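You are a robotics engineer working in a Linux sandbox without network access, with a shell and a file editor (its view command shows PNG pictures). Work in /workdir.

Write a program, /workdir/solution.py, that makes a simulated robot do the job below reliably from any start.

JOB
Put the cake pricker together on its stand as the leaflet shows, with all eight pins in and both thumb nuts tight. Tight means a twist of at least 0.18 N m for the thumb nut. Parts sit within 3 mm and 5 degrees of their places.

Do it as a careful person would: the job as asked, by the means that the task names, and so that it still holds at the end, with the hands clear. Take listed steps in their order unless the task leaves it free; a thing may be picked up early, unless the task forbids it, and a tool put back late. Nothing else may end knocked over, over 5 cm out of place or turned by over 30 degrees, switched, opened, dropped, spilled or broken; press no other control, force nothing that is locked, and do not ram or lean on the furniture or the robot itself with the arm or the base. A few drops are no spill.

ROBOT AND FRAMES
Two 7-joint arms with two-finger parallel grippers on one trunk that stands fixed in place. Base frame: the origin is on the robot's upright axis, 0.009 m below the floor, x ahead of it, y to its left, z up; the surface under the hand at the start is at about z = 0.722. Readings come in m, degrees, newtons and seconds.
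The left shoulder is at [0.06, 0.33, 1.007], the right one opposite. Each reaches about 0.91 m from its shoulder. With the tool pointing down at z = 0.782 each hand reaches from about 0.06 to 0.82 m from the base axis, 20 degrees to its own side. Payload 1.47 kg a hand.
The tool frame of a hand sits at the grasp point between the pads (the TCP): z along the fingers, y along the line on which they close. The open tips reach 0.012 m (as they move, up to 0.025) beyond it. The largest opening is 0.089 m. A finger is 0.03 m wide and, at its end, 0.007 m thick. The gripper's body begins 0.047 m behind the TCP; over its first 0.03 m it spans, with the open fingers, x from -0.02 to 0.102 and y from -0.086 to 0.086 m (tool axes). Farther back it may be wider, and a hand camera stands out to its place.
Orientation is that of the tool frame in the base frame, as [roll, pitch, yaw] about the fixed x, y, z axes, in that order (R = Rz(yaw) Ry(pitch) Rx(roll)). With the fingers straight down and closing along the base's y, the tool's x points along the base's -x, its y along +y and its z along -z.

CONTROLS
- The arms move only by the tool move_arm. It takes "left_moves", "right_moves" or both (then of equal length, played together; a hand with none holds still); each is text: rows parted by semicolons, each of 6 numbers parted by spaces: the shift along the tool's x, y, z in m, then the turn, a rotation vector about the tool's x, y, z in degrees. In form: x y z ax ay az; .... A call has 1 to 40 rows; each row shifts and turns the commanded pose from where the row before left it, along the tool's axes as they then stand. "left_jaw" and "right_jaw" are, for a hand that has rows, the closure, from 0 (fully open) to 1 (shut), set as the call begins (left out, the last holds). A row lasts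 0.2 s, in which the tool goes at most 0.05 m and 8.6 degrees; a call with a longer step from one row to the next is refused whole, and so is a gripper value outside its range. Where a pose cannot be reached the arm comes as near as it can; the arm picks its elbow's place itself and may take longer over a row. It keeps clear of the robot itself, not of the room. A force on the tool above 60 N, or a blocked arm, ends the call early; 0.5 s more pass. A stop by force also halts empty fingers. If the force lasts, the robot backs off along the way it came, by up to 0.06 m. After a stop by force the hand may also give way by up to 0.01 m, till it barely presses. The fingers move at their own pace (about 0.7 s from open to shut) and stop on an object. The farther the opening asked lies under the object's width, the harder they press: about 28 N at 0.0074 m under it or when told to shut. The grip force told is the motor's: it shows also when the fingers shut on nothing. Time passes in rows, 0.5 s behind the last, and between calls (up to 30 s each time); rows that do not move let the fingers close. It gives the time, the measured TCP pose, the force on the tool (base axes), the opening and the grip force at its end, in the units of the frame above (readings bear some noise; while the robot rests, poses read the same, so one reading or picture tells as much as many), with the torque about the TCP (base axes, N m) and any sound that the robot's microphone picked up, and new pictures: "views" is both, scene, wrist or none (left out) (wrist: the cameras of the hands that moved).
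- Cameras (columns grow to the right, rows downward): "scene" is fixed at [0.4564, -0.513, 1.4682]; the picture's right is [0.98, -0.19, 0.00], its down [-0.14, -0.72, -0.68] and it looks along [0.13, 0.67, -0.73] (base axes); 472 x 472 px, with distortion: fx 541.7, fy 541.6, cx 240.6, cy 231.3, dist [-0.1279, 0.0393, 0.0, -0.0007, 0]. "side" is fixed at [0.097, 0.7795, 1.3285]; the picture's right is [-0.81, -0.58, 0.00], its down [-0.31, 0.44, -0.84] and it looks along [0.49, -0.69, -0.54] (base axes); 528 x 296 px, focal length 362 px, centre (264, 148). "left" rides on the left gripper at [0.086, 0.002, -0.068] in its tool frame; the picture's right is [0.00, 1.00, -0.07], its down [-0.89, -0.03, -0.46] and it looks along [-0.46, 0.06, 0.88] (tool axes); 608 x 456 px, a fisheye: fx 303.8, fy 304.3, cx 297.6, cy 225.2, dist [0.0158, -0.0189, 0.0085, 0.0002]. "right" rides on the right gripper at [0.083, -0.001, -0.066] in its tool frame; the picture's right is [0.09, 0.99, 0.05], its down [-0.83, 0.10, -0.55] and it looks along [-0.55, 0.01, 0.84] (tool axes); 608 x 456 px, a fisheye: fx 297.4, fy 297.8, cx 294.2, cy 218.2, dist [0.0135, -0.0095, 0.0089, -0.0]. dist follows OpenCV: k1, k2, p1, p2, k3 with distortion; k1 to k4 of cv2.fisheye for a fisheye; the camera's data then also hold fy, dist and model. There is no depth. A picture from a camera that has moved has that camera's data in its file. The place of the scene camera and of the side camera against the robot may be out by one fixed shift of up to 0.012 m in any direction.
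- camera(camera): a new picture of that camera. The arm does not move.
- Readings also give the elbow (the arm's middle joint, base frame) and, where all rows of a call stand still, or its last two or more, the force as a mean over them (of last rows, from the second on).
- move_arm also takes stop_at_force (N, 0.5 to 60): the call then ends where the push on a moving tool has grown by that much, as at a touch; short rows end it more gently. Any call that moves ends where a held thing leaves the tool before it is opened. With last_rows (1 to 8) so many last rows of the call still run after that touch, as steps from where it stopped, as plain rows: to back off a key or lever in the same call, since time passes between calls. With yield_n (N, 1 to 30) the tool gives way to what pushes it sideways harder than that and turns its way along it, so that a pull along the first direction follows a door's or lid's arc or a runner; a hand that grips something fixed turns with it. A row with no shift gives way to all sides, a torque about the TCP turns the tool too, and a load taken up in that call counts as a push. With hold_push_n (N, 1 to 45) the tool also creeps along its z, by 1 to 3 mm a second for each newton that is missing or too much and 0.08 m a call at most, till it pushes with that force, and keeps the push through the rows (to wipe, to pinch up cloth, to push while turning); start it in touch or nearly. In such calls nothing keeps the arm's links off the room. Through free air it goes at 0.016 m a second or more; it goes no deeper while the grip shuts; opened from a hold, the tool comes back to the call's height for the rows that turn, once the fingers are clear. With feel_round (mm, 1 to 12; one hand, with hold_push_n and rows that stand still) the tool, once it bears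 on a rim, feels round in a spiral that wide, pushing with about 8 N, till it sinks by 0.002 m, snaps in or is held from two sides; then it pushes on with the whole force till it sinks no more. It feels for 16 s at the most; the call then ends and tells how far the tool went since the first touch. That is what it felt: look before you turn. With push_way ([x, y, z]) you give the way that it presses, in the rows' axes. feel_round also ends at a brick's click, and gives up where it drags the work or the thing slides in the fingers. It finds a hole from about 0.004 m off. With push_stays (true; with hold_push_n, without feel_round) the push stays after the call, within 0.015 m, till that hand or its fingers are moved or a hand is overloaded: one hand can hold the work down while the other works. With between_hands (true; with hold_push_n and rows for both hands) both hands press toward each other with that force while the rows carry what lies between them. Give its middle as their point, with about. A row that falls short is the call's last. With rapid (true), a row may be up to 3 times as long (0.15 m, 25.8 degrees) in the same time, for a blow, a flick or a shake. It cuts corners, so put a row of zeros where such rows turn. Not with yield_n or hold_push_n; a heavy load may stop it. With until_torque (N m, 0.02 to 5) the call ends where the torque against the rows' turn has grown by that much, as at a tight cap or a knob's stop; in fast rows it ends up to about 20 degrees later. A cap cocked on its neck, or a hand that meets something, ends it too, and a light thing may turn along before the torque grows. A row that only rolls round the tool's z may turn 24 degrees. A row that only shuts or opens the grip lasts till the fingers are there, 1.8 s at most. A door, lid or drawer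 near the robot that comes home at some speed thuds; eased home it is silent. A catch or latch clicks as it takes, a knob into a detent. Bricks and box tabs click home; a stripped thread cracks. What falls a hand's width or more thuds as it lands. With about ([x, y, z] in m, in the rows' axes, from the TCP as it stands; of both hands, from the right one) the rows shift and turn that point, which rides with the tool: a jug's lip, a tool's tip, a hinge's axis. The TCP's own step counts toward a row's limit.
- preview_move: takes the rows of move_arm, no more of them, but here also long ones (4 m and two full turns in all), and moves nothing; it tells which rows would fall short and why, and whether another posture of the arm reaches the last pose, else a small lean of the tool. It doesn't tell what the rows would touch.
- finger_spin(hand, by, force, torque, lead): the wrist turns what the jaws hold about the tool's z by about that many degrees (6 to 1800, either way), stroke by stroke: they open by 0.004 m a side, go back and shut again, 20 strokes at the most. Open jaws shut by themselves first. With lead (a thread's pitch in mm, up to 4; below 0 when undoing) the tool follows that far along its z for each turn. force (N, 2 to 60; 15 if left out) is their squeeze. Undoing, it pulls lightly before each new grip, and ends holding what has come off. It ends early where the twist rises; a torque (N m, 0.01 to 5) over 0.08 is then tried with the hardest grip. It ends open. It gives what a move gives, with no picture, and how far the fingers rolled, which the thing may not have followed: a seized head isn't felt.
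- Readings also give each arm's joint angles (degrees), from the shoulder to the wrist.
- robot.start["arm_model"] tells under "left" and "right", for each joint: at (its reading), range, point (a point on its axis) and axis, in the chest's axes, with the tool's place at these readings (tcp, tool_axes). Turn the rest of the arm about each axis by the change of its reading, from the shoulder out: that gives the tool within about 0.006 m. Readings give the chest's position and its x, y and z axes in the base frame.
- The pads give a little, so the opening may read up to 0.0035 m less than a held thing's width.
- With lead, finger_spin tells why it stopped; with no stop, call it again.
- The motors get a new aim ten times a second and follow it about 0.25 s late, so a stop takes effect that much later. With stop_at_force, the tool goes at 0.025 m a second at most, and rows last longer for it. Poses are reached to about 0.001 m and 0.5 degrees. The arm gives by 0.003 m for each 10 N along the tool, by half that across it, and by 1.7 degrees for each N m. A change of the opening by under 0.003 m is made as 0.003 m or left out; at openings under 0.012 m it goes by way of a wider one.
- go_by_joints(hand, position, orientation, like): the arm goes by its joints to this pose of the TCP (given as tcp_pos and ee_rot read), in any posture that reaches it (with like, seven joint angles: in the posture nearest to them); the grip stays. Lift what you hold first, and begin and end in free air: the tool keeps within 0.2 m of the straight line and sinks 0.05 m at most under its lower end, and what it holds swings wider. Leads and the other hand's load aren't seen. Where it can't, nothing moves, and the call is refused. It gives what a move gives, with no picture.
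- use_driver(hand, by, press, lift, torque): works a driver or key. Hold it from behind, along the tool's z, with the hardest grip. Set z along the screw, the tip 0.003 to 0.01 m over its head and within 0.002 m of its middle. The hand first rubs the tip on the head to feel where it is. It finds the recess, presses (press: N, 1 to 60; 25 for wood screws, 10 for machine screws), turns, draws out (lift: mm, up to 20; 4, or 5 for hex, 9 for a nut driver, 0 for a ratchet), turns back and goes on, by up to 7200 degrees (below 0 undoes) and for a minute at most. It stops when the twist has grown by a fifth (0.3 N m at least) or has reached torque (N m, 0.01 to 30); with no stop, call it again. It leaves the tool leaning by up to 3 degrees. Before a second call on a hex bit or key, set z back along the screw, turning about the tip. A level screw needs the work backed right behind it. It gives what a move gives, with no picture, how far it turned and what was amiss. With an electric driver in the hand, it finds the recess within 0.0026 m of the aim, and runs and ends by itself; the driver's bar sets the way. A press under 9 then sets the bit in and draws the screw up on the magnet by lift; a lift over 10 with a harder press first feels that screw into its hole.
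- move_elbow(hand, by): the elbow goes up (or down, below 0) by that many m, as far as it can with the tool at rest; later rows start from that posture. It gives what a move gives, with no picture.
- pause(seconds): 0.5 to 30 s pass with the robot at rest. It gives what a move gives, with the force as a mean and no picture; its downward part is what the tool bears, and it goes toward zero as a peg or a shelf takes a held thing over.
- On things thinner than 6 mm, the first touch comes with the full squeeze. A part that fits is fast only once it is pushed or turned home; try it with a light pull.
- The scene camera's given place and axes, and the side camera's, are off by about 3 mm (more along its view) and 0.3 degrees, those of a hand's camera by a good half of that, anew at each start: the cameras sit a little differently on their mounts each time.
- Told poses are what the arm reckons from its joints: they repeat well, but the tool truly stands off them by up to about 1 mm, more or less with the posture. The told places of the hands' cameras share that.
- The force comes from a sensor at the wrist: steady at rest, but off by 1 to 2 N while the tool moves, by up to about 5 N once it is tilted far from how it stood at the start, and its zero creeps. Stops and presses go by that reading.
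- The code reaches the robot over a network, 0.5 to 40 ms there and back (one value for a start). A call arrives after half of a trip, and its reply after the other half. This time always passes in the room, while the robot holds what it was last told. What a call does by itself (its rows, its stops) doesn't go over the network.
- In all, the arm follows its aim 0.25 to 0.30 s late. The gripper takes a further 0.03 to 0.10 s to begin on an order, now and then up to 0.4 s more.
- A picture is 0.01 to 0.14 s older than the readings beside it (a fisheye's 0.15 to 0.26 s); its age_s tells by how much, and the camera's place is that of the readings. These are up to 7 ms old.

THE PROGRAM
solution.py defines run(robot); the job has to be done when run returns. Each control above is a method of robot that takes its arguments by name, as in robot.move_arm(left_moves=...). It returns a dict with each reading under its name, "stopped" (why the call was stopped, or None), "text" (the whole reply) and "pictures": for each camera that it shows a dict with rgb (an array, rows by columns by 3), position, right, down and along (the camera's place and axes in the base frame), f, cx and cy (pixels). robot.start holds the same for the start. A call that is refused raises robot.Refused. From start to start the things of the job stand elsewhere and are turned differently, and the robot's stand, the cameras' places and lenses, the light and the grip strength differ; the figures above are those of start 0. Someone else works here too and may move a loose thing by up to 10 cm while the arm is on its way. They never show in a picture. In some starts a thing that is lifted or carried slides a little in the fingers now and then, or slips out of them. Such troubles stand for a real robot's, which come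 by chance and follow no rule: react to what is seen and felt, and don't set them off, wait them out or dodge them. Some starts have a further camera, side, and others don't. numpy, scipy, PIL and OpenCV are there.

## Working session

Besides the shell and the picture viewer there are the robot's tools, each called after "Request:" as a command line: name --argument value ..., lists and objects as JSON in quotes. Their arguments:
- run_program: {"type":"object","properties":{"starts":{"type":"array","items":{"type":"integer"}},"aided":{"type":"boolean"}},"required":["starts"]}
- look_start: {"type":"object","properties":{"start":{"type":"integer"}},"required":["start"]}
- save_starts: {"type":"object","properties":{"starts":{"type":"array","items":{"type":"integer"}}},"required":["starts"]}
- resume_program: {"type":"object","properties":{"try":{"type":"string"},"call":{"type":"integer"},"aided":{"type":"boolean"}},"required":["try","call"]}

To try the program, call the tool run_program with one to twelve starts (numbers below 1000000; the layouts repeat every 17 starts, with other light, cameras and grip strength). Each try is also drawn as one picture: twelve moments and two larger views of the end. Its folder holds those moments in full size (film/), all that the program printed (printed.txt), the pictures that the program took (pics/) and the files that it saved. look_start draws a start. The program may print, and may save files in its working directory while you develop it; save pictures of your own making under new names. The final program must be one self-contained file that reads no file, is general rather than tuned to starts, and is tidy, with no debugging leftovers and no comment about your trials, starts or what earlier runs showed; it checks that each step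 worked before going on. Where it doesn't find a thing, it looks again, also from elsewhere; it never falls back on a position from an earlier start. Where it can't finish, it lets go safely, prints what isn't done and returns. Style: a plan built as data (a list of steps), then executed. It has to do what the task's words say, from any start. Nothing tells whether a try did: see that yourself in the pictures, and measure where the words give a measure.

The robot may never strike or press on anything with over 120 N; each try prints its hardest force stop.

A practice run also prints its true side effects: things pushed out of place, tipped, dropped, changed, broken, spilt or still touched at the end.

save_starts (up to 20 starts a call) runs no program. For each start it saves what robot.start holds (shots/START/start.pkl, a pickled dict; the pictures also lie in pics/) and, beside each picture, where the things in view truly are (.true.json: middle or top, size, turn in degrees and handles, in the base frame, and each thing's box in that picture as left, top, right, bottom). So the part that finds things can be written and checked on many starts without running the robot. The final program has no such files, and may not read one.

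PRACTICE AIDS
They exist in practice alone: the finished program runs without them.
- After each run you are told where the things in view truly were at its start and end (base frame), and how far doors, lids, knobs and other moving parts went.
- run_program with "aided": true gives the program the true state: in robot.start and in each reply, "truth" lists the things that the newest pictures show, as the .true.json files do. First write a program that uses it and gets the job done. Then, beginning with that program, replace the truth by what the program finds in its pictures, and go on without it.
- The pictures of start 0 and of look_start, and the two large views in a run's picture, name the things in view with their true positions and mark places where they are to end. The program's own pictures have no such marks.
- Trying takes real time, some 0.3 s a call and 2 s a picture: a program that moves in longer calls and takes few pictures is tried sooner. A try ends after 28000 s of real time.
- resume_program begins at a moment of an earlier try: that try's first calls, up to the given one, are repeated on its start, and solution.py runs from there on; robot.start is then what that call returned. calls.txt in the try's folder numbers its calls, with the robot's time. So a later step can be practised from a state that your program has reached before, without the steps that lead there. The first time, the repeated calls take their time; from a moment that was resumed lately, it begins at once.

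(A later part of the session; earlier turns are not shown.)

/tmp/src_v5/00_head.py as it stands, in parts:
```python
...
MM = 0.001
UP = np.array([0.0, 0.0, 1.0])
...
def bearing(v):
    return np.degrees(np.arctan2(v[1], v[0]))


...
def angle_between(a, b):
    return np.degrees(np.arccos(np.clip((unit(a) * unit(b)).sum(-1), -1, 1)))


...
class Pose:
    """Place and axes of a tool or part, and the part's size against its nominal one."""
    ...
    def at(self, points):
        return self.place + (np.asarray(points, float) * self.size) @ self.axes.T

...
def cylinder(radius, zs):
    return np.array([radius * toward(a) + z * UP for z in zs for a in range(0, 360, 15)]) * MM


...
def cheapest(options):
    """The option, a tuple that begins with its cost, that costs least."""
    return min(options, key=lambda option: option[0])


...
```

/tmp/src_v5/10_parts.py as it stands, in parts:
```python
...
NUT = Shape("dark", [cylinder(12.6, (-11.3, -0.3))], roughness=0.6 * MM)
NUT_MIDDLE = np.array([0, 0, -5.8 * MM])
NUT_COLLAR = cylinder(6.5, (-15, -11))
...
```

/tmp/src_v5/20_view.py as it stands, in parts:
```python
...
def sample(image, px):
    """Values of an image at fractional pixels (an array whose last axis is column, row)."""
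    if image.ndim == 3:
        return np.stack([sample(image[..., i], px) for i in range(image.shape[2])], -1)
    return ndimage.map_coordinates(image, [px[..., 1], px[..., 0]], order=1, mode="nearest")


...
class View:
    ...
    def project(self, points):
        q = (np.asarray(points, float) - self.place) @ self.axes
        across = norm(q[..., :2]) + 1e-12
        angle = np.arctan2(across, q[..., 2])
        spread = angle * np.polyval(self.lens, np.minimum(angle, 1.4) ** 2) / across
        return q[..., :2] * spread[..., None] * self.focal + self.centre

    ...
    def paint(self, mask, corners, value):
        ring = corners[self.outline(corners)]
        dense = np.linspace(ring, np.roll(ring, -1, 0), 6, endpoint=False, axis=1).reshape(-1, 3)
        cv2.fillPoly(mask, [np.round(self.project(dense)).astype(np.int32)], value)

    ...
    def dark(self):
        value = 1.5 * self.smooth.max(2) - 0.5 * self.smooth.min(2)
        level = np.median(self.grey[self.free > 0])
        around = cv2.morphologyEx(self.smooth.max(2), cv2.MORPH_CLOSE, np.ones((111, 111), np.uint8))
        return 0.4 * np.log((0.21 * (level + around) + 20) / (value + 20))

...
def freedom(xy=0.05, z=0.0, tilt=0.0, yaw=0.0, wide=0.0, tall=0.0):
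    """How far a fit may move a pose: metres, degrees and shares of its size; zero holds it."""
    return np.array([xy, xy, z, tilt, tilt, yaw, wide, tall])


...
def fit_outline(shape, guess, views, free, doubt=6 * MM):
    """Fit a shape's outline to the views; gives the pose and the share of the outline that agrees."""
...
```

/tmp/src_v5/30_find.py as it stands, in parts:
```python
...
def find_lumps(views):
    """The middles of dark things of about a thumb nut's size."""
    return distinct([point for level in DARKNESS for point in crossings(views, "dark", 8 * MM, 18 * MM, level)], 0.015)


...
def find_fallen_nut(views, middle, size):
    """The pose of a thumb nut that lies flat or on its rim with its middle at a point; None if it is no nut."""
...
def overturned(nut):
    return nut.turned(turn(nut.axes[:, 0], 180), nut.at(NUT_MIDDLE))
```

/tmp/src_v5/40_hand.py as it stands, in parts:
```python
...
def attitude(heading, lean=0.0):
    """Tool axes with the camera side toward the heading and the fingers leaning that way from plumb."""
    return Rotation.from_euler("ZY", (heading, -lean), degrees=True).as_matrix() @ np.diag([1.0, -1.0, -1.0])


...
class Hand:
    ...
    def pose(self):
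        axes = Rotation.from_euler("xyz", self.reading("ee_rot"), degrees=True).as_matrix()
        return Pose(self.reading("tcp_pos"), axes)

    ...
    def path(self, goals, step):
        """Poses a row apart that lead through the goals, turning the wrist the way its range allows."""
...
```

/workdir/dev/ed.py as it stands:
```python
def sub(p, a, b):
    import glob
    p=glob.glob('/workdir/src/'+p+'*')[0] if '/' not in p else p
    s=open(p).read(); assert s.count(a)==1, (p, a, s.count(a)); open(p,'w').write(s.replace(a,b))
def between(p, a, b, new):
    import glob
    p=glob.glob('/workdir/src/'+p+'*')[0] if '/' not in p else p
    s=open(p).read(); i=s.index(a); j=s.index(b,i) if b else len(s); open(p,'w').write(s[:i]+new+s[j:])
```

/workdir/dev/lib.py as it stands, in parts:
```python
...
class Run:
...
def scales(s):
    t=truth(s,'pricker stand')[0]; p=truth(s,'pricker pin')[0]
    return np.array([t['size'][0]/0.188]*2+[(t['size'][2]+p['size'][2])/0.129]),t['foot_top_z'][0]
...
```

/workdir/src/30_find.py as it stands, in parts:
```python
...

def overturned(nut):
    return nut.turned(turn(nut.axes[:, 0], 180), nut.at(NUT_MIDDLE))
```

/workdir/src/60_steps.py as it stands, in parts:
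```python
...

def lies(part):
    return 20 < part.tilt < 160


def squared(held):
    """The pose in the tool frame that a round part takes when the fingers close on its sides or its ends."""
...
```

```bash
cd /workdir; cat src/70_plan.py; cat dev/build.sh; cat dev/x_drop.py; cat dev/ed.py; cat dev/lib.py; ls dev; ls
```

```text
# ---------------------------------------------------------------- the plan

Step = namedtuple("Step", "title action arguments", defaults=((),))
ATTEMPTS = 7


def make_plan():
    plan = [Step("find the parts", Job.survey),
            Step("put the pin plate on the stand", Job.mount, (PLATE_LAYER,))]
    for row, holes in (("back", BACK_ROW), ("front", FRONT_ROW)):
        plan += [Step(f"put pin {n} into the {row} row", Job.insert_pin, (hole,)) for n, hole in enumerate(holes, 1)]
    plan.append(Step("see that all eight pins are in", Job.check_pins))
    plan.append(Step("put the cover on the pins", Job.mount, (COVER_LAYER,)))
    plan += [Step(f"screw on thumb nut {stud + 1}", Job.screw_on, (stud,)) for stud in range(len(STUDS))]
    plan += [Step(f"tighten thumb nut {stud + 1}", Job.tighten, (stud,)) for stud in range(len(STUDS))]
    return plan + [Step("take the hands clear", Job.clear_hands)]


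def succeeds(robot, title, action, *arguments):
    try:
        action(*arguments)
    except (Setback, robot.Refused) as trouble:
        print(f"Could not {title}: {trouble}.")
        return False
    return True


def carry_out(robot, job, step):
    """Try a step a few times, with empty hands and a new look over the table in between."""
    job.tried = []
    for job.attempt in range(ATTEMPTS):
        if job.attempt and step.action is not Job.survey:
            succeeds(robot, "find the parts again", job.survey)
        if succeeds(robot, step.title, step.action, job, *step.arguments):
            return True
        succeeds(robot, "let go", job.let_go)
    return False


def run(robot):
    job, plan = Job(robot), make_plan()
    for number, step in enumerate(plan):
        if not carry_out(robot, job, step):
            succeeds(robot, "take the hands clear", job.clear_hands)
            print("Not done: " + "; ".join(step.title for step in plan[number:]) + ".")
            return
    print("The cake pricker is put together.")
#!/bin/bash
# build.sh [RESUME tuple] [UPTO]
cd /workdir; (cat src/*.py dev/shim.py; echo; echo "RESUME = ${1:-None}; UPTO = ${2:-99}"; cat dev/shim2.py $3) > solution.py; python3 -m pyflakes solution.py 2>/dev/null; python3 -c "import ast;ast.parse(open('solution.py').read())"


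# ---- dev only: let a carried part fall on purpose, to practise the recovery
_rng, _fall = None, {}
_grip, _play, _carry2 = Hand.grip, Hand.play, carry_out
def carry_out(robot, job, step):
    global _rng
    _rng = _rng or np.random.default_rng(int(abs(robot.start['left_tcp_pos'][0]) * 1e4) + SEED)
    _fall['armed'] = True
    return _carry2(robot, job, step)
def _grip2(h, width, name):
    _grip(h, width, name); _fall['rows'] = None
    if _fall['armed'] and _rng.random() < DROP[name][0]: _fall['rows'] = int(_rng.integers(4, DROP[name][1]))
    _fall['armed'] = False
def _play2(h, poses, opening=None, look=False, **o):
    n = _fall.get('rows')
    if n is None or o or not h.holds or opening is not None: return _play(h, poses, opening, look, **o)
    if n >= len(poses):
        _fall['rows'] -= len(poses); return _play(h, poses, opening, look, **o)
    _fall['rows'] = None
    if _play(h, poses[:n + 1]): return True
    _note('LET FALL', np.round(h.pose.place * 1000))
    _play(h, [h.aim] * 2, h.width + 0.012); _play(h, [h.aim] * 3, 0)
    h.reply = dict(h.reply, stopped='let fall on purpose'); return True
Hand.grip, Hand.play = _grip2, _play2
SEED = 1
DROP = {'pin': (0.25, 75), 'thumb nut': (0.6, 40), 'pin plate': (0.0, 50), 'cover': (0.0, 50)}
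def sub(p, a, b):
    import glob
    p=glob.glob('/workdir/src/'+p+'*')[0] if '/' not in p else p
    s=open(p).read(); assert s.count(a)==1, (p, a, s.count(a)); open(p,'w').write(s.replace(a,b))
def between(p, a, b, new):
    import glob
    p=glob.glob('/workdir/src/'+p+'*')[0] if '/' not in p else p
    s=open(p).read(); i=s.index(a); j=s.index(b,i) if b else len(s); open(p,'w').write(s[:i]+new+s[j:])
import sys,glob,pickle,json,time
sys.path.insert(0,'/workdir/dev')
from cam import readlog
exec(compile(''.join(open(f).read() for f in sorted(glob.glob('/workdir/src/*.py'))),'/workdir/solution.py','exec'))
np.set_printoptions(precision=2,suppress=True,linewidth=170)
def rawview(r,h): return View(r['pictures'][h],Pose(r[h+'_tcp_pos'],Rotation.from_euler('xyz',r[h+'_ee_rot'],degrees=True).as_matrix()),r[h+'_width'])
class Run:
    def __init__(s,name):
        s.L=readlog(name); s.cal={}
        for h in('left','right'):
            vs=[rawview(r,h) for _,_,r in s.L if h in r['pictures'] and r.get(h+'_width',0)>0.088][:4]
            if vs: s.cal[h]=(mount_error(vs),colour_gains(vs))
    def view(s,i,h=None):
        r=s.L[i][2]; h=h or [c for c in r['pictures'] if c in s.cal][0]
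        v=rawview(r,h); v.place=v.place+v.tool.axes@s.cal[h][0]; v.rgb=v.rgb*s.cal[h][1]; return v
def truth(s,name):
    th={}
    for k in (s%17,s%17+17,s%17+34):
        for f in glob.glob(f'/workdir/shots/{k}/pics/*.true.json'):
            for t in json.load(open(f))['things']:
                if t['name']==name and all(norm(np.subtract(c,t['centre']))>0.004 for c in th): th[tuple(t['centre'])]=t
    return list(th.values())
def scales(s):
    t=truth(s,'pricker stand')[0]; p=truth(s,'pricker pin')[0]
    return np.array([t['size'][0]/0.188]*2+[(t['size'][2]+p['size'][2])/0.129]),t['foot_top_z'][0]
def draw(v,items=(),K=2):
    im=cv2.resize(np.clip(v.rgb[...,::-1],0,255).astype(np.uint8),None,fx=K,fy=K,interpolation=cv2.INTER_CUBIC)
    for px,c in items:
        for p in np.atleast_2d(px): cv2.circle(im,tuple(int(a) for a in (p+.5)*K),1,c,-1)
    return im
class Done(BaseException): pass
class Replay:
    class Refused(Exception): pass
    def __init__(s,name,upto=10**9): s.L=readlog(name); s.start=s.L[0][2]; s.n=0; s.upto=min(upto,len(s.L)-1)
    def __getattr__(s,name):
        def call(**a):
            if s.n>=s.upto: raise Done()
            s.n+=1; n,args,r=s.L[s.n]
            if n!=name or set(a)!=set(args): print('diverged at',s.n,name,list(a),n,list(args)); raise Done()
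            if r.get('refused'): raise s.Refused(r['text'])
            return r
        return call
ba.py
base.py
build.sh
cam.py
chk.py
crop.py
e1.py
e2.py
e3.py
e4.py
e5.py
e6.py
e7.py
e8.py
ed.py
fing.py
fing2.py
heldset.py
lib.py
mkres.py
mont.py
n.sh
pinset.py
res10.py
shim.py
shim2.py
t1.py
t2.py
t2.sh
tr.sh
x_check.py
x_drop.py
x_prev.py
x_tight.py
x_undo.py
zoom.py
dev
pics
runs
shots
solution.py
src
start0
summ.py
```

```bash
cd /workdir; cat dev/shim.py dev/shim2.py dev/n.sh dev/t2.sh dev/zoom.py; ls runs | tail -20; df -h . | tail -1
```

```text
import pickle as _pickle
_run = run


class _Log:
    def __init__(self, robot):
        self._r, self.start, self.Refused, self._n = robot, robot.start, robot.Refused, 0
        self._f = open('log.pkl', 'wb')
        self._t = open('trace.txt', 'w')
        self._keep('start', {}, robot.start)

    def _keep(self, name, args, reply):
        slim = dict(reply)
        slim['pictures'] = {}
        for c, p in (reply.get('pictures') or {}).items():
            slim['pictures'][c] = dict(p, rgb=cv2.imencode('.png', np.ascontiguousarray(p['rgb']))[1])
        _pickle.dump((name, args, slim), self._f)
        self._f.flush()
        h = args.get('hand') or ('left' if 'left_moves' in args else 'right')
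        brief = {k: (v.count(';') + 1 if k.endswith('_moves') else round(v, 3) if isinstance(v, float) else v) for k, v in args.items()}
        extra = [l for l in reply.get('text', '').split('\n') if not l.startswith(('left_', 'right_', 't:', 'chest')) and 'joints allow' not in l]
        print(self._n, name, brief, reply.get('t'), *[reply.get(h + k) for k in ('_tcp_pos', '_ee_rot', '_contact_force', '_wrist_torque', '_width', '_gripper_force')],
              [round(a) for a in reply.get(h + '_joint angles', [])], reply.get('stopped') or '', extra or '', file=self._t, flush=True)

    def __getattr__(self, name):
        def call(**args):
            self._n += 1
            try:
                reply = getattr(self._r, name)(**args)
            except self._r.Refused as e:
                self._keep(name, args, {'text': 'REFUSED ' + str(e), 'refused': True})
                raise
            self._keep(name, args, reply)
            return reply
        return call


def run(robot):
    global _LOG
    _LOG = _Log(robot)
    _run(_LOG)


# ---- dev only: per-step snapshots, resume, fit notes
_carry = carry_out
_notes = open('notes.txt', 'w')
def _note(*a): print(_LOG._n, *a, file=_notes, flush=True)
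def _p(p): return '%s y%.2f t%.1f' % (np.round(p.place * 1000, 1), p.heading, p.tilt) if p is not None else None
_state = {'k': 0}
def carry_out(robot, job, step):
    k = _state['k']; _state['k'] += 1
    if RESUME:
        if k < RESUME[1]: return True
        if k == RESUME[1]:
            d, hands = _pickle.load(open(f'/workdir/runs/{RESUME[0]}/state{k}.pkl', 'rb'))
            def back(x):
                if isinstance(x, tuple) and x and isinstance(x[0], str) and x[0] == 'POSE': return Pose(*x[1:])
                if isinstance(x, tuple) and x and isinstance(x[0], str) and x[0] == 'LAYER': return [l for l in (STAND_LAYER, PLATE_LAYER, COVER_LAYER) if l.name == x[1]][0]
                if isinstance(x, dict): return {a: back(b) for a, b in x.items()}
                if isinstance(x, (list, tuple)): return type(x)(back(b) for b in x)
                return x
            job.__dict__.update(back(d))
            for s, (m, g) in hands.items(): job.hands[s].mount, job.hands[s].gains = m, g
    def plain(x):
        if isinstance(x, Pose): return ('POSE', x.place, x.axes, x.size)
        if isinstance(x, Layer): return ('LAYER', x.name)
        if isinstance(x, dict): return {a: plain(b) for a, b in x.items()}
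        if isinstance(x, list): return [plain(b) for b in x]
        if isinstance(x, tuple): return tuple(plain(b) for b in x)
        return x
    _pickle.dump((plain({a: b for a, b in job.__dict__.items() if a not in ('hands', 'tried')}), {s: (h.mount, h.gains) for s, h in job.hands.items()}), open(f'state{k}.pkl', 'wb'))
    _note('STEP', k, step.title)
    if k >= UPTO: return True
    return _carry(robot, job, step)
_succeeds = succeeds
def succeeds(robot, title, action, *a):
    ok = _succeeds(robot, title, action, *a)
    if not ok: print('   (call %d)' % _LOG._n); _note('FAILED', title)
    return ok
import sys as _sys
def _spy(f, name):
    def g(*a, **k):
        r = f(*a, **k); who = _sys._getframe(1).f_code.co_name
        if not who.startswith(('find_', '<')):
            guess = [x for x in a if isinstance(x, Pose)][0]
            _note('  ', who, name, _p(r[0]), 'd', np.round((r[0].place - guess.place) * 1000, 1), 'q%.2f' % r[1])
        return r
    return g
STAND_LAYER = STAND_LAYER._replace(fit=_spy(STAND_LAYER.fit, 'stand'))
PLATE_LAYER = PLATE_LAYER._replace(fit=_spy(PLATE_LAYER.fit, 'plate'))
COVER_LAYER = COVER_LAYER._replace(fit=_spy(COVER_LAYER.fit, 'cover'))
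fit_outline = _spy(fit_outline, '')
_stock, _choose = Job.take_stock, Job.choose_grasp
def _take_stock(j, *a):
    r = _stock(j, *a); _note('stock', r, 'table %.4f' % j.table, _p(j.stand), len(j.pins), np.round(np.multiply(j.strays, 1000)).astype(int).tolist(), len(j.nuts)); _note('parts', np.round(j.size, 3), [_p(p) for p in j.loose.values()], [_p(p) for p in j.nuts], _p(j.block)); return r
def _choose_grasp(j, *a):
    c, r = _choose(j, *a)
    _note('   grasp', 'c%.0f' % c, *((_p(r.part), r.hand.side, 'h%.0f l%.0f' % (r.heading, r.lean)) if r else ())); return c, r
Job.take_stock, Job.choose_grasp = _take_stock, _choose_grasp
_shaft = find_shaft
def find_shaft(*a):
    r = _shaft(*a); _note('   shaft', np.round(a[1] * 1000, 1), 'h%.1f s%.1f q%.3f' % (bearing(r[0]), 90 - angle_between(r[0], UP), r[1])); return r

_point = find_point
def find_point(view, pin):
    r = _point(view, pin); a = r[0].axes[:, 2] @ view.tool.axes; b = pin.axes[:, 2] @ view.tool.axes
    _note('   point', 'lean %.1f -> %.1f side %.1f q%.2f' % (np.degrees(np.arctan2(b[0], -b[2])), np.degrees(np.arctan2(a[0], -a[2])), np.degrees(a[1]), r[1])); return r
_fallen = find_fallen_nut
def find_fallen_nut(views, middle, size):
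    r = _fallen(views, middle, size); _note('   lump', np.round(middle * 1000), r and 't%.0f h%.0f' % (r.tilt, bearing(r.axes[:, 2]))); return r
_settled = Job.settled
def _settled2(j, kind, part, error, view):
    r = _settled(j, kind, part, error, view); _note('   floor error %.1f t%.0f' % (error * 1000, r.tilt)); return r
Job.settled = _settled2
#!/bin/bash
# notes between two calls, compact
awk -v a=$2 -v b=$3 '$1>=a && $1<=b' /workdir/runs/$1/notes.txt | grep -v " parts \|track_stand" | sed -E 's/ +/ /g; s/\[ /[/g; s/ y0.00 t0.0//' | awk '!($2=="pick_up" && s[$1]++)' | uniq | cut -c1-${4:-130}
#!/bin/bash
# compact trace: no joints
dev/tr.sh $1 $2 $3 600 | sed -E 's/ \[-?[0-9]+,-?[0-9]+,-?[0-9]+,-?[0-9]+,-?[0-9]+,-?[0-9]+,-?[0-9]+\]//; s/ \["TOUCH[0-9]*"\]//' | cut -c1-${4:-200}
import sys; sys.path.insert(0,'/workdir/dev')
from lib import *
# out cols size  run:call,x,y,z(mm),half(px) ...
out,cols,S=sys.argv[1],int(sys.argv[2]),int(sys.argv[3]); ims=[]; last=None
for a in sys.argv[4:]:
    f,x,y,z,h=a.split(','); h=int(h); n,calls=f.split(':')
    if n!=last: R=Run(n); last=n
    for i in calls.split('+'):
        v=R.view(int(i)); c=v.project(np.array([x,y,z],float)*MM).astype(int)
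        im=cv2.copyMakeBorder(np.clip(v.rgb[...,::-1],0,255).astype(np.uint8),h,h,h,h,0)[c[1]:c[1]+2*h,c[0]:c[0]+2*h]
        im=cv2.resize(im,(S,S),interpolation=cv2.INTER_CUBIC); cv2.putText(im,f'{n}:{i}',(3,14),0,0.5,(0,255,255),1); ims.append(im)
while len(ims)%cols: ims.append(ims[0]*0)
cv2.imwrite(out,np.vstack([np.hstack(ims[j:j+cols]) for j in range(0,len(ims),cols)]))
029_start28
030_start24
031_start24
032_start24
033_start24
034_start24
035_start24
036_start24
037_start24
038_start24
039_start18
039_start25
039_start26
039_start27
040_start27
041_start27
042_start18
042_start20
042_start22
042_start28
/dev/vda        252G  4.6G   77G   6% /
```

```bash
cd /workdir; dev/n.sh 042_start20 255 620 150 | head -90
```

```text
259 lump [711. 375. 798.] t90 h-138
259 lump [898. -264. 795.] t0 h0
259 lump [797. 289. 792.] None
259 lump [845. -56. 791.] None
259 lump [663. -233. 824.] None
259 lump [706. 120. 844.] None
259 lump [736. -24. 798.] None
259 lump [822. 20. 844.] None
259 lump [845. -147. 904.] None
259 lump [785. 21. 904.] None
259 lump [852. 285. 851.] None
259 lump [770. 193. 884.] None
259 stock True table 0.7916 [676.2 175. 852.9] y83.72 t0.0 0 [[898, -263, 800], [711, 375, 798]] 1
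263 look_at_stud [684.3 242.1 897.8] d [0. 0. 0.] q0.00
267 lump [712. 375. 799.] t90 h-150
267 grasp c700
267 grasp c86 [707.1 371.8 798.6] y-129.09 t90.0 left h-135 l-32
269 pick_up [710. 372. 799.1] y-129.09 t90.0 d [2.9 0.2 0.5] q0.97
271 floor error 9.1 t90
273 FAILED screw on thumb nut 1
284 lump [715. 394. 793.] None
284 lump [847. -56. 791.] None
284 lump [786. 19. 902.] None
284 lump [768. 196. 887.] None
284 stock False table 0.7916 [676.1 174.9 853.7] y83.70 t0.0 0 [[715, 395, 799]] 1
293 lump [715. 394. 799.] t0 h0
293 lump [898. -264. 796.] t0 h0
293 lump [846. -56. 792.] None
293 lump [672. -228. 812.] None
293 lump [733. 138. 797.] None
293 lump [704. 96. 806.] None
293 lump [705. 123. 818.] None
293 lump [842. 297. 871.] None
293 lump [668. -194. 816.] None
293 lump [822. 18. 843.] None
293 lump [691. 157. 897.] None
293 lump [826. 92. 794.] None
293 stock True table 0.7916 [676.3 174.6 853.8] y83.67 t0.0 0 [[714, 395, 800], [897, -263, 799]] 2
297 look_at_stud [684.9 242.5 898. ] d [0. 0. 0.] q0.00
301 lump [716. 394. 797.] t0 h0
301 grasp c0 [715.5 394.1 802.8] left h6 l0
303 pick_up [715.6 395.1 802.5] d [0.1 1. -0.3] q0.82
305 floor error 9.1 t0
309 start_nut [637.2 184.9 978.4] y-19.80 t0.1 d [-1.8 0.1 0. ] q0.95
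445 FAILED screw on thumb nut 1
455 lump [796. 240. 793.] t90 h6
455 lump [879. 371. 806.] None
455 lump [783. 21. 904.] None
455 stock True table 0.7916 [675.7 173.8 853.8] y83.67 t0.0 0 [[793, 240, 797], [895, -263, 802]] 2
463 lump [797. 243. 791.] None
463 lump [897. -265. 795.] t0 h0
463 lump [702. 129. 801.] None
463 lump [844. -56. 791.] None
463 lump [671. -240. 856.] None
463 lump [826. 57. 804.] None
463 lump [849. 285. 853.] None
463 lump [690. 160. 892.] None
463 lump [879. 371. 806.] None
463 lump [668. -194. 814.] None
463 lump [890. 157. 909.] t90 h162
463 lump [844. -149. 903.] None
463 lump [785. 106. 881.] None
463 stock True table 0.7916 [675.7 173.5 853.7] y83.58 t0.0 0 [[793, 240, 797], [897, -264, 799], [890, 157, 909]] 2
472 lump [797. 243. 791.] None
472 lump [897. -265. 795.] t0 h0
472 lump [702. 129. 801.] None
472 lump [844. -56. 791.] None
472 lump [671. -240. 856.] None
472 lump [826. 57. 804.] None
472 lump [849. 285. 853.] None
472 lump [690. 160. 892.] None
472 lump [879. 371. 806.] None
472 lump [623. 364. 831.] None
472 lump [668. -194. 814.] None
472 lump [890. 157. 909.] t90 h162
472 lump [844. -149. 903.] None
472 lump [785. 106. 881.] None
472 stock True table 0.7916 [675.6 173.4 853.3] y83.56 t0.0 0 [[793, 240, 797], [897, -264, 799], [890, 157, 909]] 2
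474 look_at_stud [684.1 241.2 898. ] d [0. 0. 0.] q0.00
478 lump [796. 241. 791.] t0 h0
478 grasp c11 [795.8 240.7 796.8] left h43 l16
480 pick_up [792.4 239.1 799.3] d [-3.4 -1.7 2.5] q0.77
482 FAILED screw on thumb nut 1
492 lump [797. 241. 794.] t0 h0
492 lump [848. -58. 795.] None
492 lump [786. 21. 904.] None
492 lump [884. 371. 804.] None
492 stock False table 0.7916 [675.5 174.3 854.2] y83.51 t0.0 0 [[794, 241, 798]] 1
500 lump [799. 243. 792.] None
500 lump [898. -264. 795.] t0 h0
```

```bash
cd /workdir; dev/n.sh 042_start20 500 620 150 | grep -v "None$" | head -60;  dev/n.sh 042_start28 228 250 150 | grep -v "None$"
```

```text
500 lump [898. -264. 795.] t0 h0
500 stock True table 0.7916 [675.9 174. 853.9] y83.68 t0.0 0 [[794, 241, 798], [898, -263, 799]] 2
508 lump [898. -264. 795.] t0 h0
508 stock True table 0.7916 [675.7 174. 853.3] y83.66 t0.0 0 [[794, 241, 798], [898, -263, 799]] 2
510 look_at_stud [684.2 241.3 898. ] d [0. 0. 0.] q0.00
521 lump [899. -264. 795.] t0 h0
521 grasp c24 [898.7 -264.2 801. ] right h4 l40
523 pick_up [897.4 -263.5 804.3] d [-1.4 0.7 3.3] q0.89
526 floor error 3.1 t180
541 lump [541. 186. 794.] t0 h0
541 grasp c700
541 grasp c182 [541.3 186. 787.7] y0.00 t180.0 right h47 l4
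545 pick_up [538.9 186.8 788.5] y0.00 t180.0 d [-2.5 0.8 0.8] q0.32
545 FAILED screw on thumb nut 1
555 lump [494. 261. 802.] t0 h0
555 lump [796. 240. 791.] t0 h0
555 stock True table 0.7916 [676.3 174.3 853.8] y83.72 t0.0 0 [[794, 241, 798], [492, 261, 803]] 2
563 lump [494. 261. 802.] t0 h0
563 stock True table 0.7916 [676.4 174.3 853.8] y83.68 t0.0 0 [[795, 241, 798], [492, 261, 803]] 2
571 lump [492. 262. 799.] t0 h0
571 stock True table 0.7916 [676.3 174.2 853.2] y83.69 t0.0 0 [[795, 241, 798], [490, 263, 800]] 2
573 look_at_stud [684.3 241.4 898.1] d [0. 0. 0.] q0.00
577 lump [491. 262. 795.] t0 h0
577 grasp c0 [490.8 261.7 800.6] left h-9 l0
579 pick_up [488.6 261.5 803. ] d [-2.1 -0.2 2.4] q0.95
582 settled [489. 261.4 803.6] d [0.4 -0. 0. ] q0.91
582 floor error 0.6 t0
586 start_nut [638.7 182.8 985.8] y-5.11 t0.2 d [-0.3 -0.1 0. ] q0.98
598 look_at_stud [686.1 240.9 899.1] d [-0. 0.3 1. ] q0.95
604 STEP 13 screw on thumb nut 2
608 lump [797. 239. 790.] t0 h0
608 grasp c11 [797. 239.1 795.8] left h43 l16
610 pick_up [791.8 238.8 798.5] d [-5.2 -0.3 2.7] q0.86
612 FAILED screw on thumb nut 2
229 look_at_stud [704.8 -26.2 803.1] d [0. 0. 0.] q0.00
235 lump [670. 13. 712.] t0 h0
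235 grasp c132 [669.9 12.6 718.3] left h13 l40
237 pick_up [669.1 12.3 721.8] d [-0.8 -0.3 3.6] q0.97
240 settled [668.9 12.1 723.9] d [-0.1 -0.1 0. ] q1.00
240 floor error 2.1 t0
249 FAILED screw on thumb nut 2
```

```bash
cd /workdir; python3 dev/zoom.py /tmp/m.png 8 190 42_20:264+265+266+267,712,375,803,36 42_20:298+299+300+301,716,394,803,36 42_20:475+476+477+478,794,240,797,36 42_20:518+519+520+521,898,-264,799,36 42_20:538+539+540+541,541,186,798,36 42_20:574+575+576+577,490,262,799,36 42_20:605+606+607+608,794,240,797,36 42_28:232+233+234+235,670,13,716,36
```

```text
(no output)
```

View /tmp/m.png

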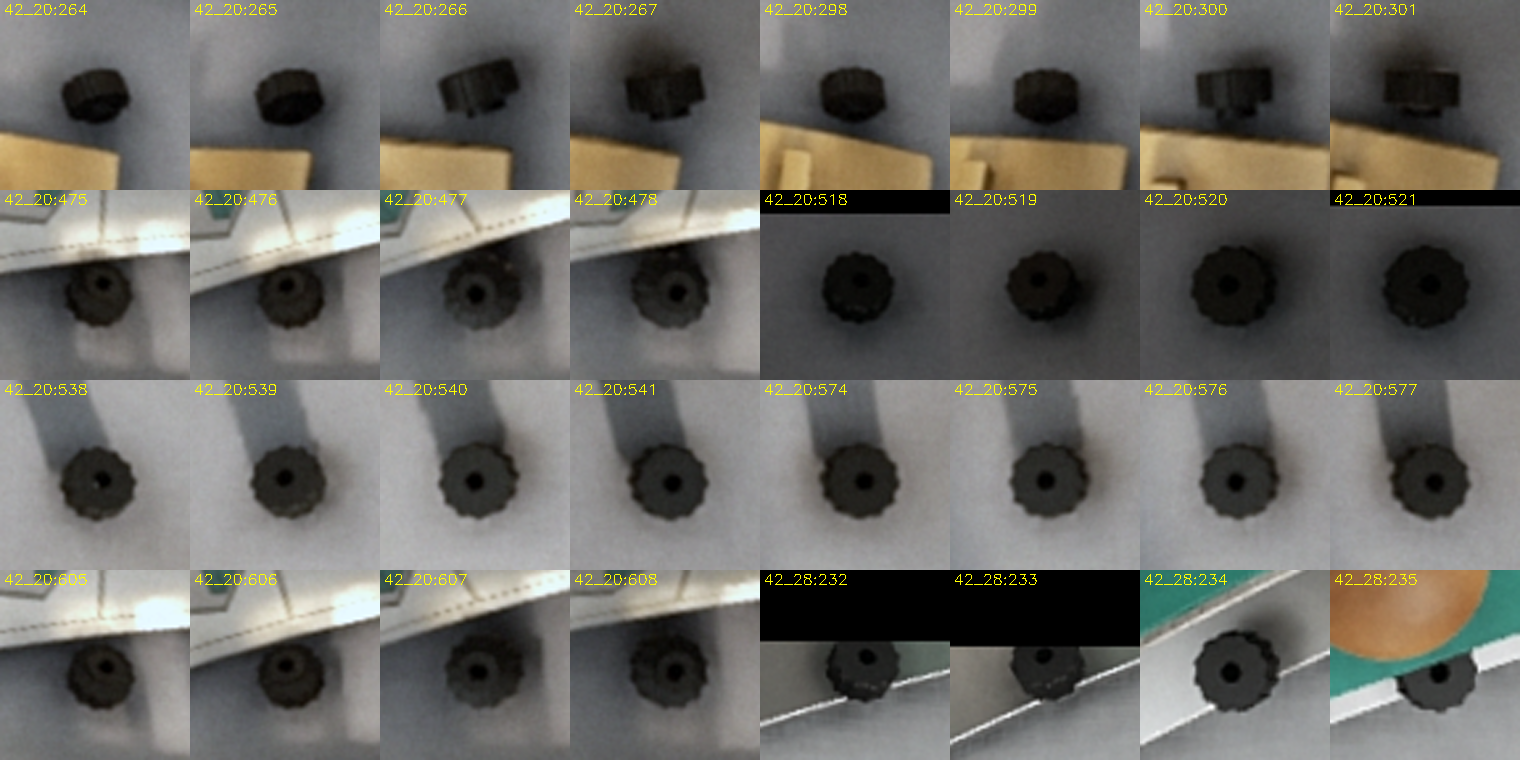

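```bash
cd /workdir; cat > /tmp/n1.py <<'EOF'
import sys; sys.path.insert(0,'/workdir/dev')
from lib import *
cases=[('42_20',[(264,'rim',(712,375,799)),(298,'rim',(716,394,797)),(475,'up',(796,241,791)),(518,'flat',(899,-264,795)),(538,'flat',(541,186,794)),(574,'flat',(491,262,795)),(605,'up',(797,239,790))]),('42_28',[(232,'flat',(670,13,712))])]
def corr(views,nut):
    shape,darkness=[],[]
    for view in views:
        mask = np.zeros_like(view.free)
        view.paint(mask, nut.at(NUT_MIDDLE) + cylinder(19, (-10, 10)), 1)
        for solid in (*NUT.solids, NUT_COLLAR):
            view.paint(mask, nut.at(solid), 2)
        shown = mask * view.free > 0
        shape.append(mask[shown]); darkness.append(view.dark[shown])
    return np.corrcoef(np.hstack(shape), np.hstack(darkness))[0, 1]
for n,cs in cases:
    R=Run(n); size,_=scales(int(n.split('_')[1]))
    for i,what,m in cs:
        views=[R.view(k) for k in range(i,i+4)]; m=np.array(m)*MM
        t=time.time(); out=[]
        for name,axes in [('flat',np.eye(3))]+[(h,attitude(h,90)) for h in range(0,180,30)]:
            g=Pose(m-axes@NUT_MIDDLE,axes,size)
            p,s=fit_outline(NUT,g,views,freedom(0.005,0.008,0,20),5*MM)
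            c=max(corr(views,p),corr(views,overturned(p)))
            out.append((name,s,c,corr(views,p)-corr(views,overturned(p)),p))
        f=out[0]; r=max(out[1:],key=lambda o:o[2])
        print(n,i,what,'flat s%.2f c%.3f d%.3f'%f[1:4],np.round(f[4].at(NUT_MIDDLE)*1000,1),'| rim s%.2f c%.3f d%.3f'%r[1:4],np.round(r[4].at(NUT_MIDDLE)*1000,1),round(bearing(r[4].axes[:,2])),'%.1fs'%(time.time()-t))
    print(size)
EOF
python3 /tmp/n1.py
```

```text
42_20 264 rim flat s0.79 c0.722 d0.000 [716.2 375.6 798. ] | rim s0.85 c0.809 d0.041 [714.6 375.1 799.4] 20 0.4s
42_20 298 rim flat s0.72 c0.741 d0.000 [713.9 395.1 800.9] | rim s0.83 c0.730 d0.061 [718.5 395.6 799. ] 11 0.4s
42_20 475 up flat s0.82 c0.725 d0.000 [792.6 238.8 794.5] | rim s0.56 c0.681 d-0.028 [795.3 238.5 792.9] -10 0.4s
42_20 518 flat flat s0.98 c0.875 d0.000 [ 897.7 -263.3  799.4] | rim s0.64 c0.798 d0.012 [ 896.7 -263.4  800.8] 5 0.4s
42_20 538 flat flat s0.99 c0.837 d0.000 [539.6 186.1 796.6] | rim s0.61 c0.777 d0.030 [539.6 187.8 799.6] 85 0.5s
42_20 574 flat flat s0.98 c0.821 d0.000 [488.9 261.6 797.7] | rim s0.54 c0.753 d0.018 [488.6 262.4 799.2] 113 0.5s
42_20 605 up flat s0.82 c0.721 d0.000 [792.3 238.8 794.2] | rim s0.51 c0.687 d-0.039 [794.4 238.6 792.9] -10 0.4s
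[1.02 1.02 1.09]
42_28 232 flat flat s0.86 c0.691 d0.000 [668.9  12.3 718.9] | rim s0.71 c0.684 d0.023 [665.7  13.4 721. ] 158 0.5s
[0.9  0.9  1.02]
```

```bash
cd /workdir; ls runs | tr '\n' ' '; grep -c "" runs/029_start*/notes.txt; awk '/STEP 12/{f=1} f' runs/029_start28/notes.txt | head -12
```

```text
002_start0 003_start0 005_start0 005_start11 005_start3 006_start0 007_start10 007_start4 007_start5 007_start8 008_start0 009_start0 010_start0 011_start0 012_start0 013_start0 014_start0 015_start1 015_start3 016_start0 016_start2 016_start4 016_start6 017_start6 018_start6 019_start6 020_start6 021_start6 022_start2 023_start3 024_start3 025_start3 026_start4 027_start4 028_start4 029_start18 029_start20 029_start22 029_start24 029_start25 029_start26 029_start27 029_start28 030_start24 031_start24 032_start24 033_start24 034_start24 035_start24 036_start24 037_start24 038_start24 039_start18 039_start25 039_start26 039_start27 040_start27 041_start27 042_start18 042_start20 042_start22 042_start28 runs/029_start18/notes.txt:107
runs/029_start20/notes.txt:352
runs/029_start22/notes.txt:128
runs/029_start24/notes.txt:95
runs/029_start25/notes.txt:108
runs/029_start26/notes.txt:162
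runs/029_start27/notes.txt:109
runs/029_start28/notes.txt:172
```

```bash
cd /workdir; cat > /tmp/n2.py <<'EOF'
import sys,re,os; sys.path.insert(0,'/workdir/dev')
from lib import *
def bore(view,nut):
    out=[]
    for pose,end in((nut,0),(overturned(nut),-15)):
        out.append(sample(view.grey,view.project(pose.at(cylinder(1.5,(end,))))).mean())
    hs=np.arange(-6,9.1,0.5)
    prof=[sample(view.grey,view.project(nut.at(cylinder(1.5,(h,))))).mean() for h in hs]
    return out,hs[np.argmin(prof)]
for d in sorted(glob.glob('runs/029*')+glob.glob('runs/039*')+glob.glob('runs/042*')):
    n=os.path.basename(d); s=int(n.split('start')[1]); name=f'{int(n[:3])}_{s}'
    on=False; items={}
    for l in open(d+'/notes.txt'):
        if 'STEP' in l: on='screw on' in l
        w=l.split()
        if on and w[1] in('pick_up','fetch_nut','start_nut'):
            v=[float(x) for x in re.search(r'\[(.*?)\]',l).group(1).split()]; t=float(re.search(r' t([\d.]+)',l).group(1))
            if t<20: items[int(w[0])]=(w[1],np.array(v)*MM)
    if not items: continue
    R=Run(name); size,_=scales(s)
    for i,(who,p) in items.items():
        v=R.view(i); nut,q=fit_outline(NUT,Pose(p,None,size),[v],freedom(0.003),3*MM)
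        b,h=bore(v,nut)
        print(name,i,who,'q%.2f slant %.0f'%(q,angle_between(v.place-p,UP)),np.round(b,1),h)
EOF
python3 /tmp/n2.py
```

```text
29_18 177 pick_up q0.71 slant 18 [2.  3.5] -2.5Traceback (most recent call last):
  File "/tmp/n2.py", line 22, in <module>
    v=R.view(i); nut,q=fit_outline(NUT,Pose(p,None,size),[v],freedom(0.003),3*MM)
  File "/workdir/dev/lib.py", line 14, in view
    r=s.L[i][2]; h=h or [c for c in r['pictures'] if c in s.cal][0]
                        ~~~~~~~~~~~~~~~~~~~~~~~~~~~~~~~~~~~~~~~~^^^
IndexError: list index out of range
```

```bash
cd /workdir; sed -i "s/        v=R.view(i); nut,q/        if not R.L[i][2]['pictures']: continue\n        v=R.view(i); nut,q/" /tmp/n2.py; python3 /tmp/n2.py
```

```text
29_18 177 pick_up q0.71 slant 18 [2.  3.5] -2.5
29_18 182 start_nut q1.00 slant 22 [13.3  3.9] 3.0
29_18 207 pick_up q0.73 slant 29 [0.7 1.9] 0.5
29_18 212 start_nut q1.00 slant 36 [ 0.8 15.6] -0.5
29_22 158 pick_up q1.00 slant 19 [1.8 3.2] 0.0
29_22 176 pick_up q0.88 slant 22 [35.2 49.5] -6.0
29_22 181 start_nut q0.55 slant 29 [3.9 5. ] -4.0
29_22 348 pick_up q0.82 slant 19 [23.7 32.4] -6.0
29_22 353 start_nut q0.67 slant 25 [4.1 5.7] -5.0
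29_22 521 pick_up q0.73 slant 20 [6.5 7. ] -6.0
29_22 526 start_nut q0.62 slant 25 [4.5 6. ] -3.0
29_22 673 pick_up q1.00 slant 9 [1.7 1.8] -6.0
29_22 700 pick_up q0.61 slant 6 [22.2 23.3] -6.0
29_22 705 start_nut q0.66 slant 6 [10. 10.] -6.0
29_24 146 pick_up q0.97 slant 34 [ 0.7 15.7] 0.5
29_24 151 start_nut q1.00 slant 43 [ 0.3 20.1] 0.5
29_24 174 pick_up q0.98 slant 33 [0.9 3.2] 0.0
29_24 179 start_nut q1.00 slant 42 [ 0.4 35.3] 0.0
29_26 387 pick_up q0.95 slant 39 [ 1.5 14.7] 0.5
29_26 392 start_nut q1.00 slant 49 [ 0.4 41.4] 0.0
29_26 414 pick_up q0.86 slant 38 [ 1.2 14.9] 1.0
29_26 419 start_nut q1.00 slant 48 [ 0.6 42.9] 0.0
29_27 175 pick_up q0.92 slant 34 [ 1.4 14.5] 0.5
29_27 180 start_nut q0.73 slant 44 [ 1.4 59.9] -0.5
29_27 205 pick_up q0.66 slant 32 [0.5 0.9] 0.0
29_27 210 start_nut q1.00 slant 40 [ 0.7 20.6] 0.0
39_25 521 pick_up q0.98 slant 22 [1.3 1.2] 2.5
39_25 528 start_nut q1.00 slant 33 [1.6 9.4] 1.5
39_25 569 pick_up q0.88 slant 5 [1.4 1.7] -6.0
39_25 576 start_nut q1.00 slant 6 [111.3  99.8] 9.0
42_20 234 pick_up q0.89 slant 13 [1.5 2.4] -1.5
42_20 303 pick_up q0.79 slant 35 [19.3 26. ] -6.0
42_20 309 start_nut q0.97 slant 45 [15.2 22.8] -1.0
42_20 480 pick_up q0.78 slant 23 [6.9 1. ] 4.0
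42_20 523 pick_up q0.79 slant 4 [0.4 0.6] -6.0
42_20 579 pick_up q0.89 slant 37 [ 0.8 16. ] 0.5
42_20 586 start_nut q1.00 slant 47 [ 0.8 31.8] 0.0
42_20 610 pick_up q0.87 slant 23 [2.4 1.2] 3.5
42_20 631 pick_up q0.78 slant 23 [1.9 1. ] 2.5
42_20 653 pick_up q0.79 slant 18 [2.6 2. ] 1.5
42_20 660 start_nut q0.95 slant 26 [2.8 1.6] 4.5
42_20 723 pick_up q0.93 slant 37 [ 1.4 25.7] 0.5
42_20 730 start_nut q1.00 slant 47 [ 0.9 30.3] 0.0
42_22 222 pick_up q0.88 slant 13 [1.3 1.7] -1.0
42_22 229 start_nut q1.00 slant 25 [2.3 2.3] 2.5
42_22 292 pick_up q1.00 slant 4 [1.2 1.2] -6.0
42_22 299 start_nut q1.00 slant 7 [148.9 119.2] 9.0
42_28 170 pick_up q0.86 slant 17 [0.6 0.9] 0.5
42_28 177 start_nut q1.00 slant 27 [1.1 2. ] 0.0
42_28 207 pick_up q0.89 slant 31 [0.7 4.1] 0.5
42_28 237 pick_up q1.00 slant 3 [10.4 10.2] 9.0
```

```bash
cd /workdir; cat > /tmp/n3.py <<'EOF'
import sys; sys.path.insert(0,'/workdir/dev')
from lib import *
cases=[('42_20',[(264,'rim',(712,375,799)),(298,'rim',(716,394,797)),(475,'up',(796,241,791)),(518,'flat',(899,-264,795)),(538,'flat',(541,186,794)),(574,'flat',(491,262,795)),(605,'up',(797,239,790))]),('42_28',[(232,'flat',(670,13,712))])]
import re
for n,cs in cases+[('42_22',[]),('39_25',[])]:
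    R=Run(n); size,_=scales(int(n.split('_')[1]))
    L=[l for l in open(f'runs/0{n.replace("_","_start")}/notes.txt')]
    cs=list(cs)
    for a,b,c in zip(L,L[1:],L[2:]):
        if ' lump ' in b and ' lump ' not in a and 'grasp' in c:
            i=int(b.split()[0])-3
            if i not in [x[0] for x in cs]: cs.append((i,b.split()[-2],[float(x) for x in re.search(r'\[(.*?)\]',b).group(1).split()]))
    for i,what,m in cs:
        views=[R.view(k) for k in range(i,i+4)]; m=np.array(m)*MM
        p,s=fit_outline(NUT,Pose(m-NUT_MIDDLE,None,size),views,freedom(0.005,0.008),5*MM)
        rims=[fit_outline(NUT._replace(screens=[cylinder(7.5,(-15,-12))]),Pose(m-attitude(h,90)@NUT_MIDDLE,attitude(h,90),size),views,freedom(0.005,0.008,0,20),5*MM) for h in range(0,360,30)]
        r=max(rims,key=lambda x:x[1])
        hs=np.arange(-4,8.1,0.5); tot=0; each=[]
        for v in views:
            q=fit_outline(NUT,p,[v],freedom(0.003),2*MM)[0]
            prof=np.array([sample(v.grey,v.project(q.at(cylinder(2,(h,))))).mean() for h in hs]); tot=tot+prof
            each.append((round(angle_between(v.place-m,UP)),hs[prof.argmin()]))
        print(n,i,what,'s%.2f rim %.2f h%.0f'%(s,r[1],bearing(r[0].axes[:,2])),each,hs[tot.argmin()],np.round(tot[[8,15]],1))
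EOF
python3 /tmp/n3.py | sed 's/np.float64//g'
```

```text
42_20 264 rim s0.72 rim 0.93 h20 [(31, (-4.0)), (31, (-4.0)), (14, (-4.0)), (16, (8.0))] -4.0 [104.  108.4]
42_20 298 rim s0.72 rim 0.95 h6 [(31, (-4.0)), (30, (-4.0)), (14, (-4.0)), (16, (7.0))] -4.0 [76.  86.3]
42_20 475 up s0.82 rim 0.78 h-156 [(30, (2.0)), (30, (2.5)), (14, (4.0)), (15, (3.0))] 2.5 [41.3 32.1]
42_20 518 flat s0.99 rim 0.79 h3 [(29, (0.5)), (30, (0.5)), (17, (0.5)), (15, (0.5))] 0.5 [ 9.2 15.6]
42_20 538 flat s0.99 rim 0.83 h94 [(22, (1.5)), (20, (0.5)), (14, (0.0)), (16, (0.5))] 1.0 [35.5 45.7]
42_20 574 flat s0.98 rim 0.82 h-99 [(15, (0.5)), (14, (0.0)), (14, (0.0)), (16, (0.5))] 0.5 [30.5 40.7]
42_20 605 up s0.84 rim 0.77 h179 [(30, (1.5)), (30, (2.0)), (14, (3.5)), (16, (2.0))] 2.0 [38.9 35.4]
42_20 626 t0 s0.89 rim 0.80 h-178 [(31, (2.5)), (30, (2.0)), (14, (2.5)), (15, (3.5))] 2.5 [38.2 31.8]
42_20 648 t0 s0.98 rim 0.82 h161 [(31, (3.0)), (30, (3.0)), (14, (3.0)), (16, (3.0))] 3.0 [48.5 34.2]
42_20 694 t90 s0.67 rim 0.99 h79 [(17, (-4.0)), (14, (5.0)), (13, (4.0)), (17, (-4.0))] -4.0 [143.7 145.7]
42_20 711 t0 s0.98 rim 0.81 h-100 [(22, (1.5)), (21, (0.0)), (14, (0.0)), (16, (0.5))] 0.5 [35.  45.9]
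42_28 232 flat s0.85 rim 0.81 h176 [(31, (0.0)), (32, (-0.5)), (17, (0.5)), (15, (1.0))] 0.0 [27.9 57.3]
```

```bash
cd /workdir; cp -r src /tmp/src_v5b; cd dev; python3 - <<'EOF'
from ed import *
between('30','def find_fallen_nut','def overturned','''def find_fallen_nut(views, middle, size):
    """The pose of a thumb nut that lies on its rim or either face with its middle near a point; None if it is no nut."""
    options = []
    for axes in [np.eye(3)] + [attitude(heading, 90) for heading in range(0, 360, 30)]:
        guess = Pose(middle - axes @ NUT_MIDDLE, axes, size)
        shape = NUT._replace(screens=[NUT_COLLAR * (1.15, 1.15, 1)] * int(lies(guess)))
        nut, share = fit_outline(shape, guess, views, freedom(0.005, 0.008, 0, 20), 5 * MM)
        options.append((0.08 * lies(nut) - share, nut))
    mismatch, nut = cheapest(options)
    if mismatch > -0.7:
        return None
    return nut if lies(nut) or not shows_collar(views, nut) else overturned(nut)


def shows_collar(views, nut):
    """Whether the black bore of a flat-lying nut opens higher than the upper face of its body."""
    face = collar = 0
    for view in views:
        pose = fit_outline(NUT, nut, [view], freedom(0.003), 2 * MM)[0]
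        face += sample(view.grey, view.project(pose.at(cylinder(2, (0,))))).mean()
        collar += sample(view.grey, view.project(pose.at(cylinder(2, (3.5,))))).mean()
    return collar < face


def lies(part):
    return 20 < part.tilt < 160


''')
sub('60','''def lies(part):
    return 20 < part.tilt < 160


''','')
EOF
cd ..; cat > /tmp/n4.py <<'EOF'
import sys,re; sys.path.insert(0,'/workdir/dev')
from lib import *
import lib
ch=lib.cheapest
def c2(o):
    r=ch(o); lib.last=r[0]; return r
lib.cheapest=c2
for n,ends in (('42_20',[259,284,455,492,555]),('42_28',[]),('42_22',[]),('39_25',[])):
    R=Run(n); size,_=scales(int(n.split('_')[1]))
    L=[l for l in open(f'runs/0{n.replace("_","_start")}/notes.txt')]
    if not ends: ends=sorted({int(a.split()[0]) for a,b in zip(L,L[1:]) if ' lump ' in a and ' stock ' in b})[:1]
    for e in ends:
        views=[R.view(k) for k in range(e-9,e+1) if R.L[k][2]['pictures']][-4:]
        t=time.time(); out=[]
        for m in find_lumps(views):
            r=find_fallen_nut(views,m,size); out.append('%s %.2f %s'%(np.round(m*1000).astype(int),-lib.last,r and round(r.tilt)))
        print(n,e,len(views),'%.0fs'%(time.time()-t),'; '.join(out).replace('None',''))
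EOF
python3 /tmp/n4.py | sed -E 's/ +/ /g'
```

```text
42_20 259 4 4s [ 898 -264 795] 1.00 0; [711 375 799] 0.90 90; [706 120 844] 0.37 ; [907 285 427] 0.20 ; [651 352 687] 0.39 ; [ 845 -147 904] 0.31 ; [822 20 844] 0.17 ; [ 973 -674 658] 0.55 ; [772 96 983] 0.22 ; [867 174 665] 0.21 ; [1177 271 176] 0.24 
42_20 284 4 3s [690 256 781] 0.43 ; [699 184 965] 0.48 ; [715 394 793] 0.85 90; [848 -56 791] 0.28 ; [768 196 888] 0.26 ; [785 20 905] 0.31 ; [845 294 865] 0.41 ; [1011 247 759] 0.49 
42_20 455 4 2s [690 255 777] 0.29 ; [848 -58 788] 0.32 ; [796 240 793] 0.90 180; [878 371 806] 0.16 ; [783 21 905] 0.25 
42_20 492 4 3s [690 257 780] 0.30 ; [797 241 794] 0.75 180; [741 249 937] 0.27 ; [848 -58 795] 0.29 ; [931 295 615] 0.21 ; [884 371 804] 0.23 ; [785 20 904] 0.28 ; [736 392 660] 0.14 ; [1018 249 760] 0.59 
42_20 555 4 3s [689 257 780] 0.30 ; [494 261 802] 1.00 0; [796 240 791] 0.83 180; [945 343 719] 0.31 ; [692 220 826] 0.28 ; [786 21 905] 0.32 ; [931 293 614] 0.17 ; [1016 248 759] 0.63 
42_28 224 4 2s [671 13 716] 1.00 0; [714 95 794] 1.00 0; [697 181 773] 0.19 ; [718 37 783] 0.32 
42_22 322 4 5s [854 406 802] 0.61 ; [698 59 699] 0.36 ; [1199 -326 -174] 0.39 ; [1090 980 35] 0.33 ; [660 229 796] 0.93 0; [1168 742 -97] 0.40 ; [1084 614 144] 0.36 ; [ 930 -440 537] 0.35 ; [996 838 275] 0.46 ; [672 207 848] 0.64 ; [1093 -451 682] 0.34 ; [885 350 591] 0.34 ; [992 615 362] 0.46 
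```

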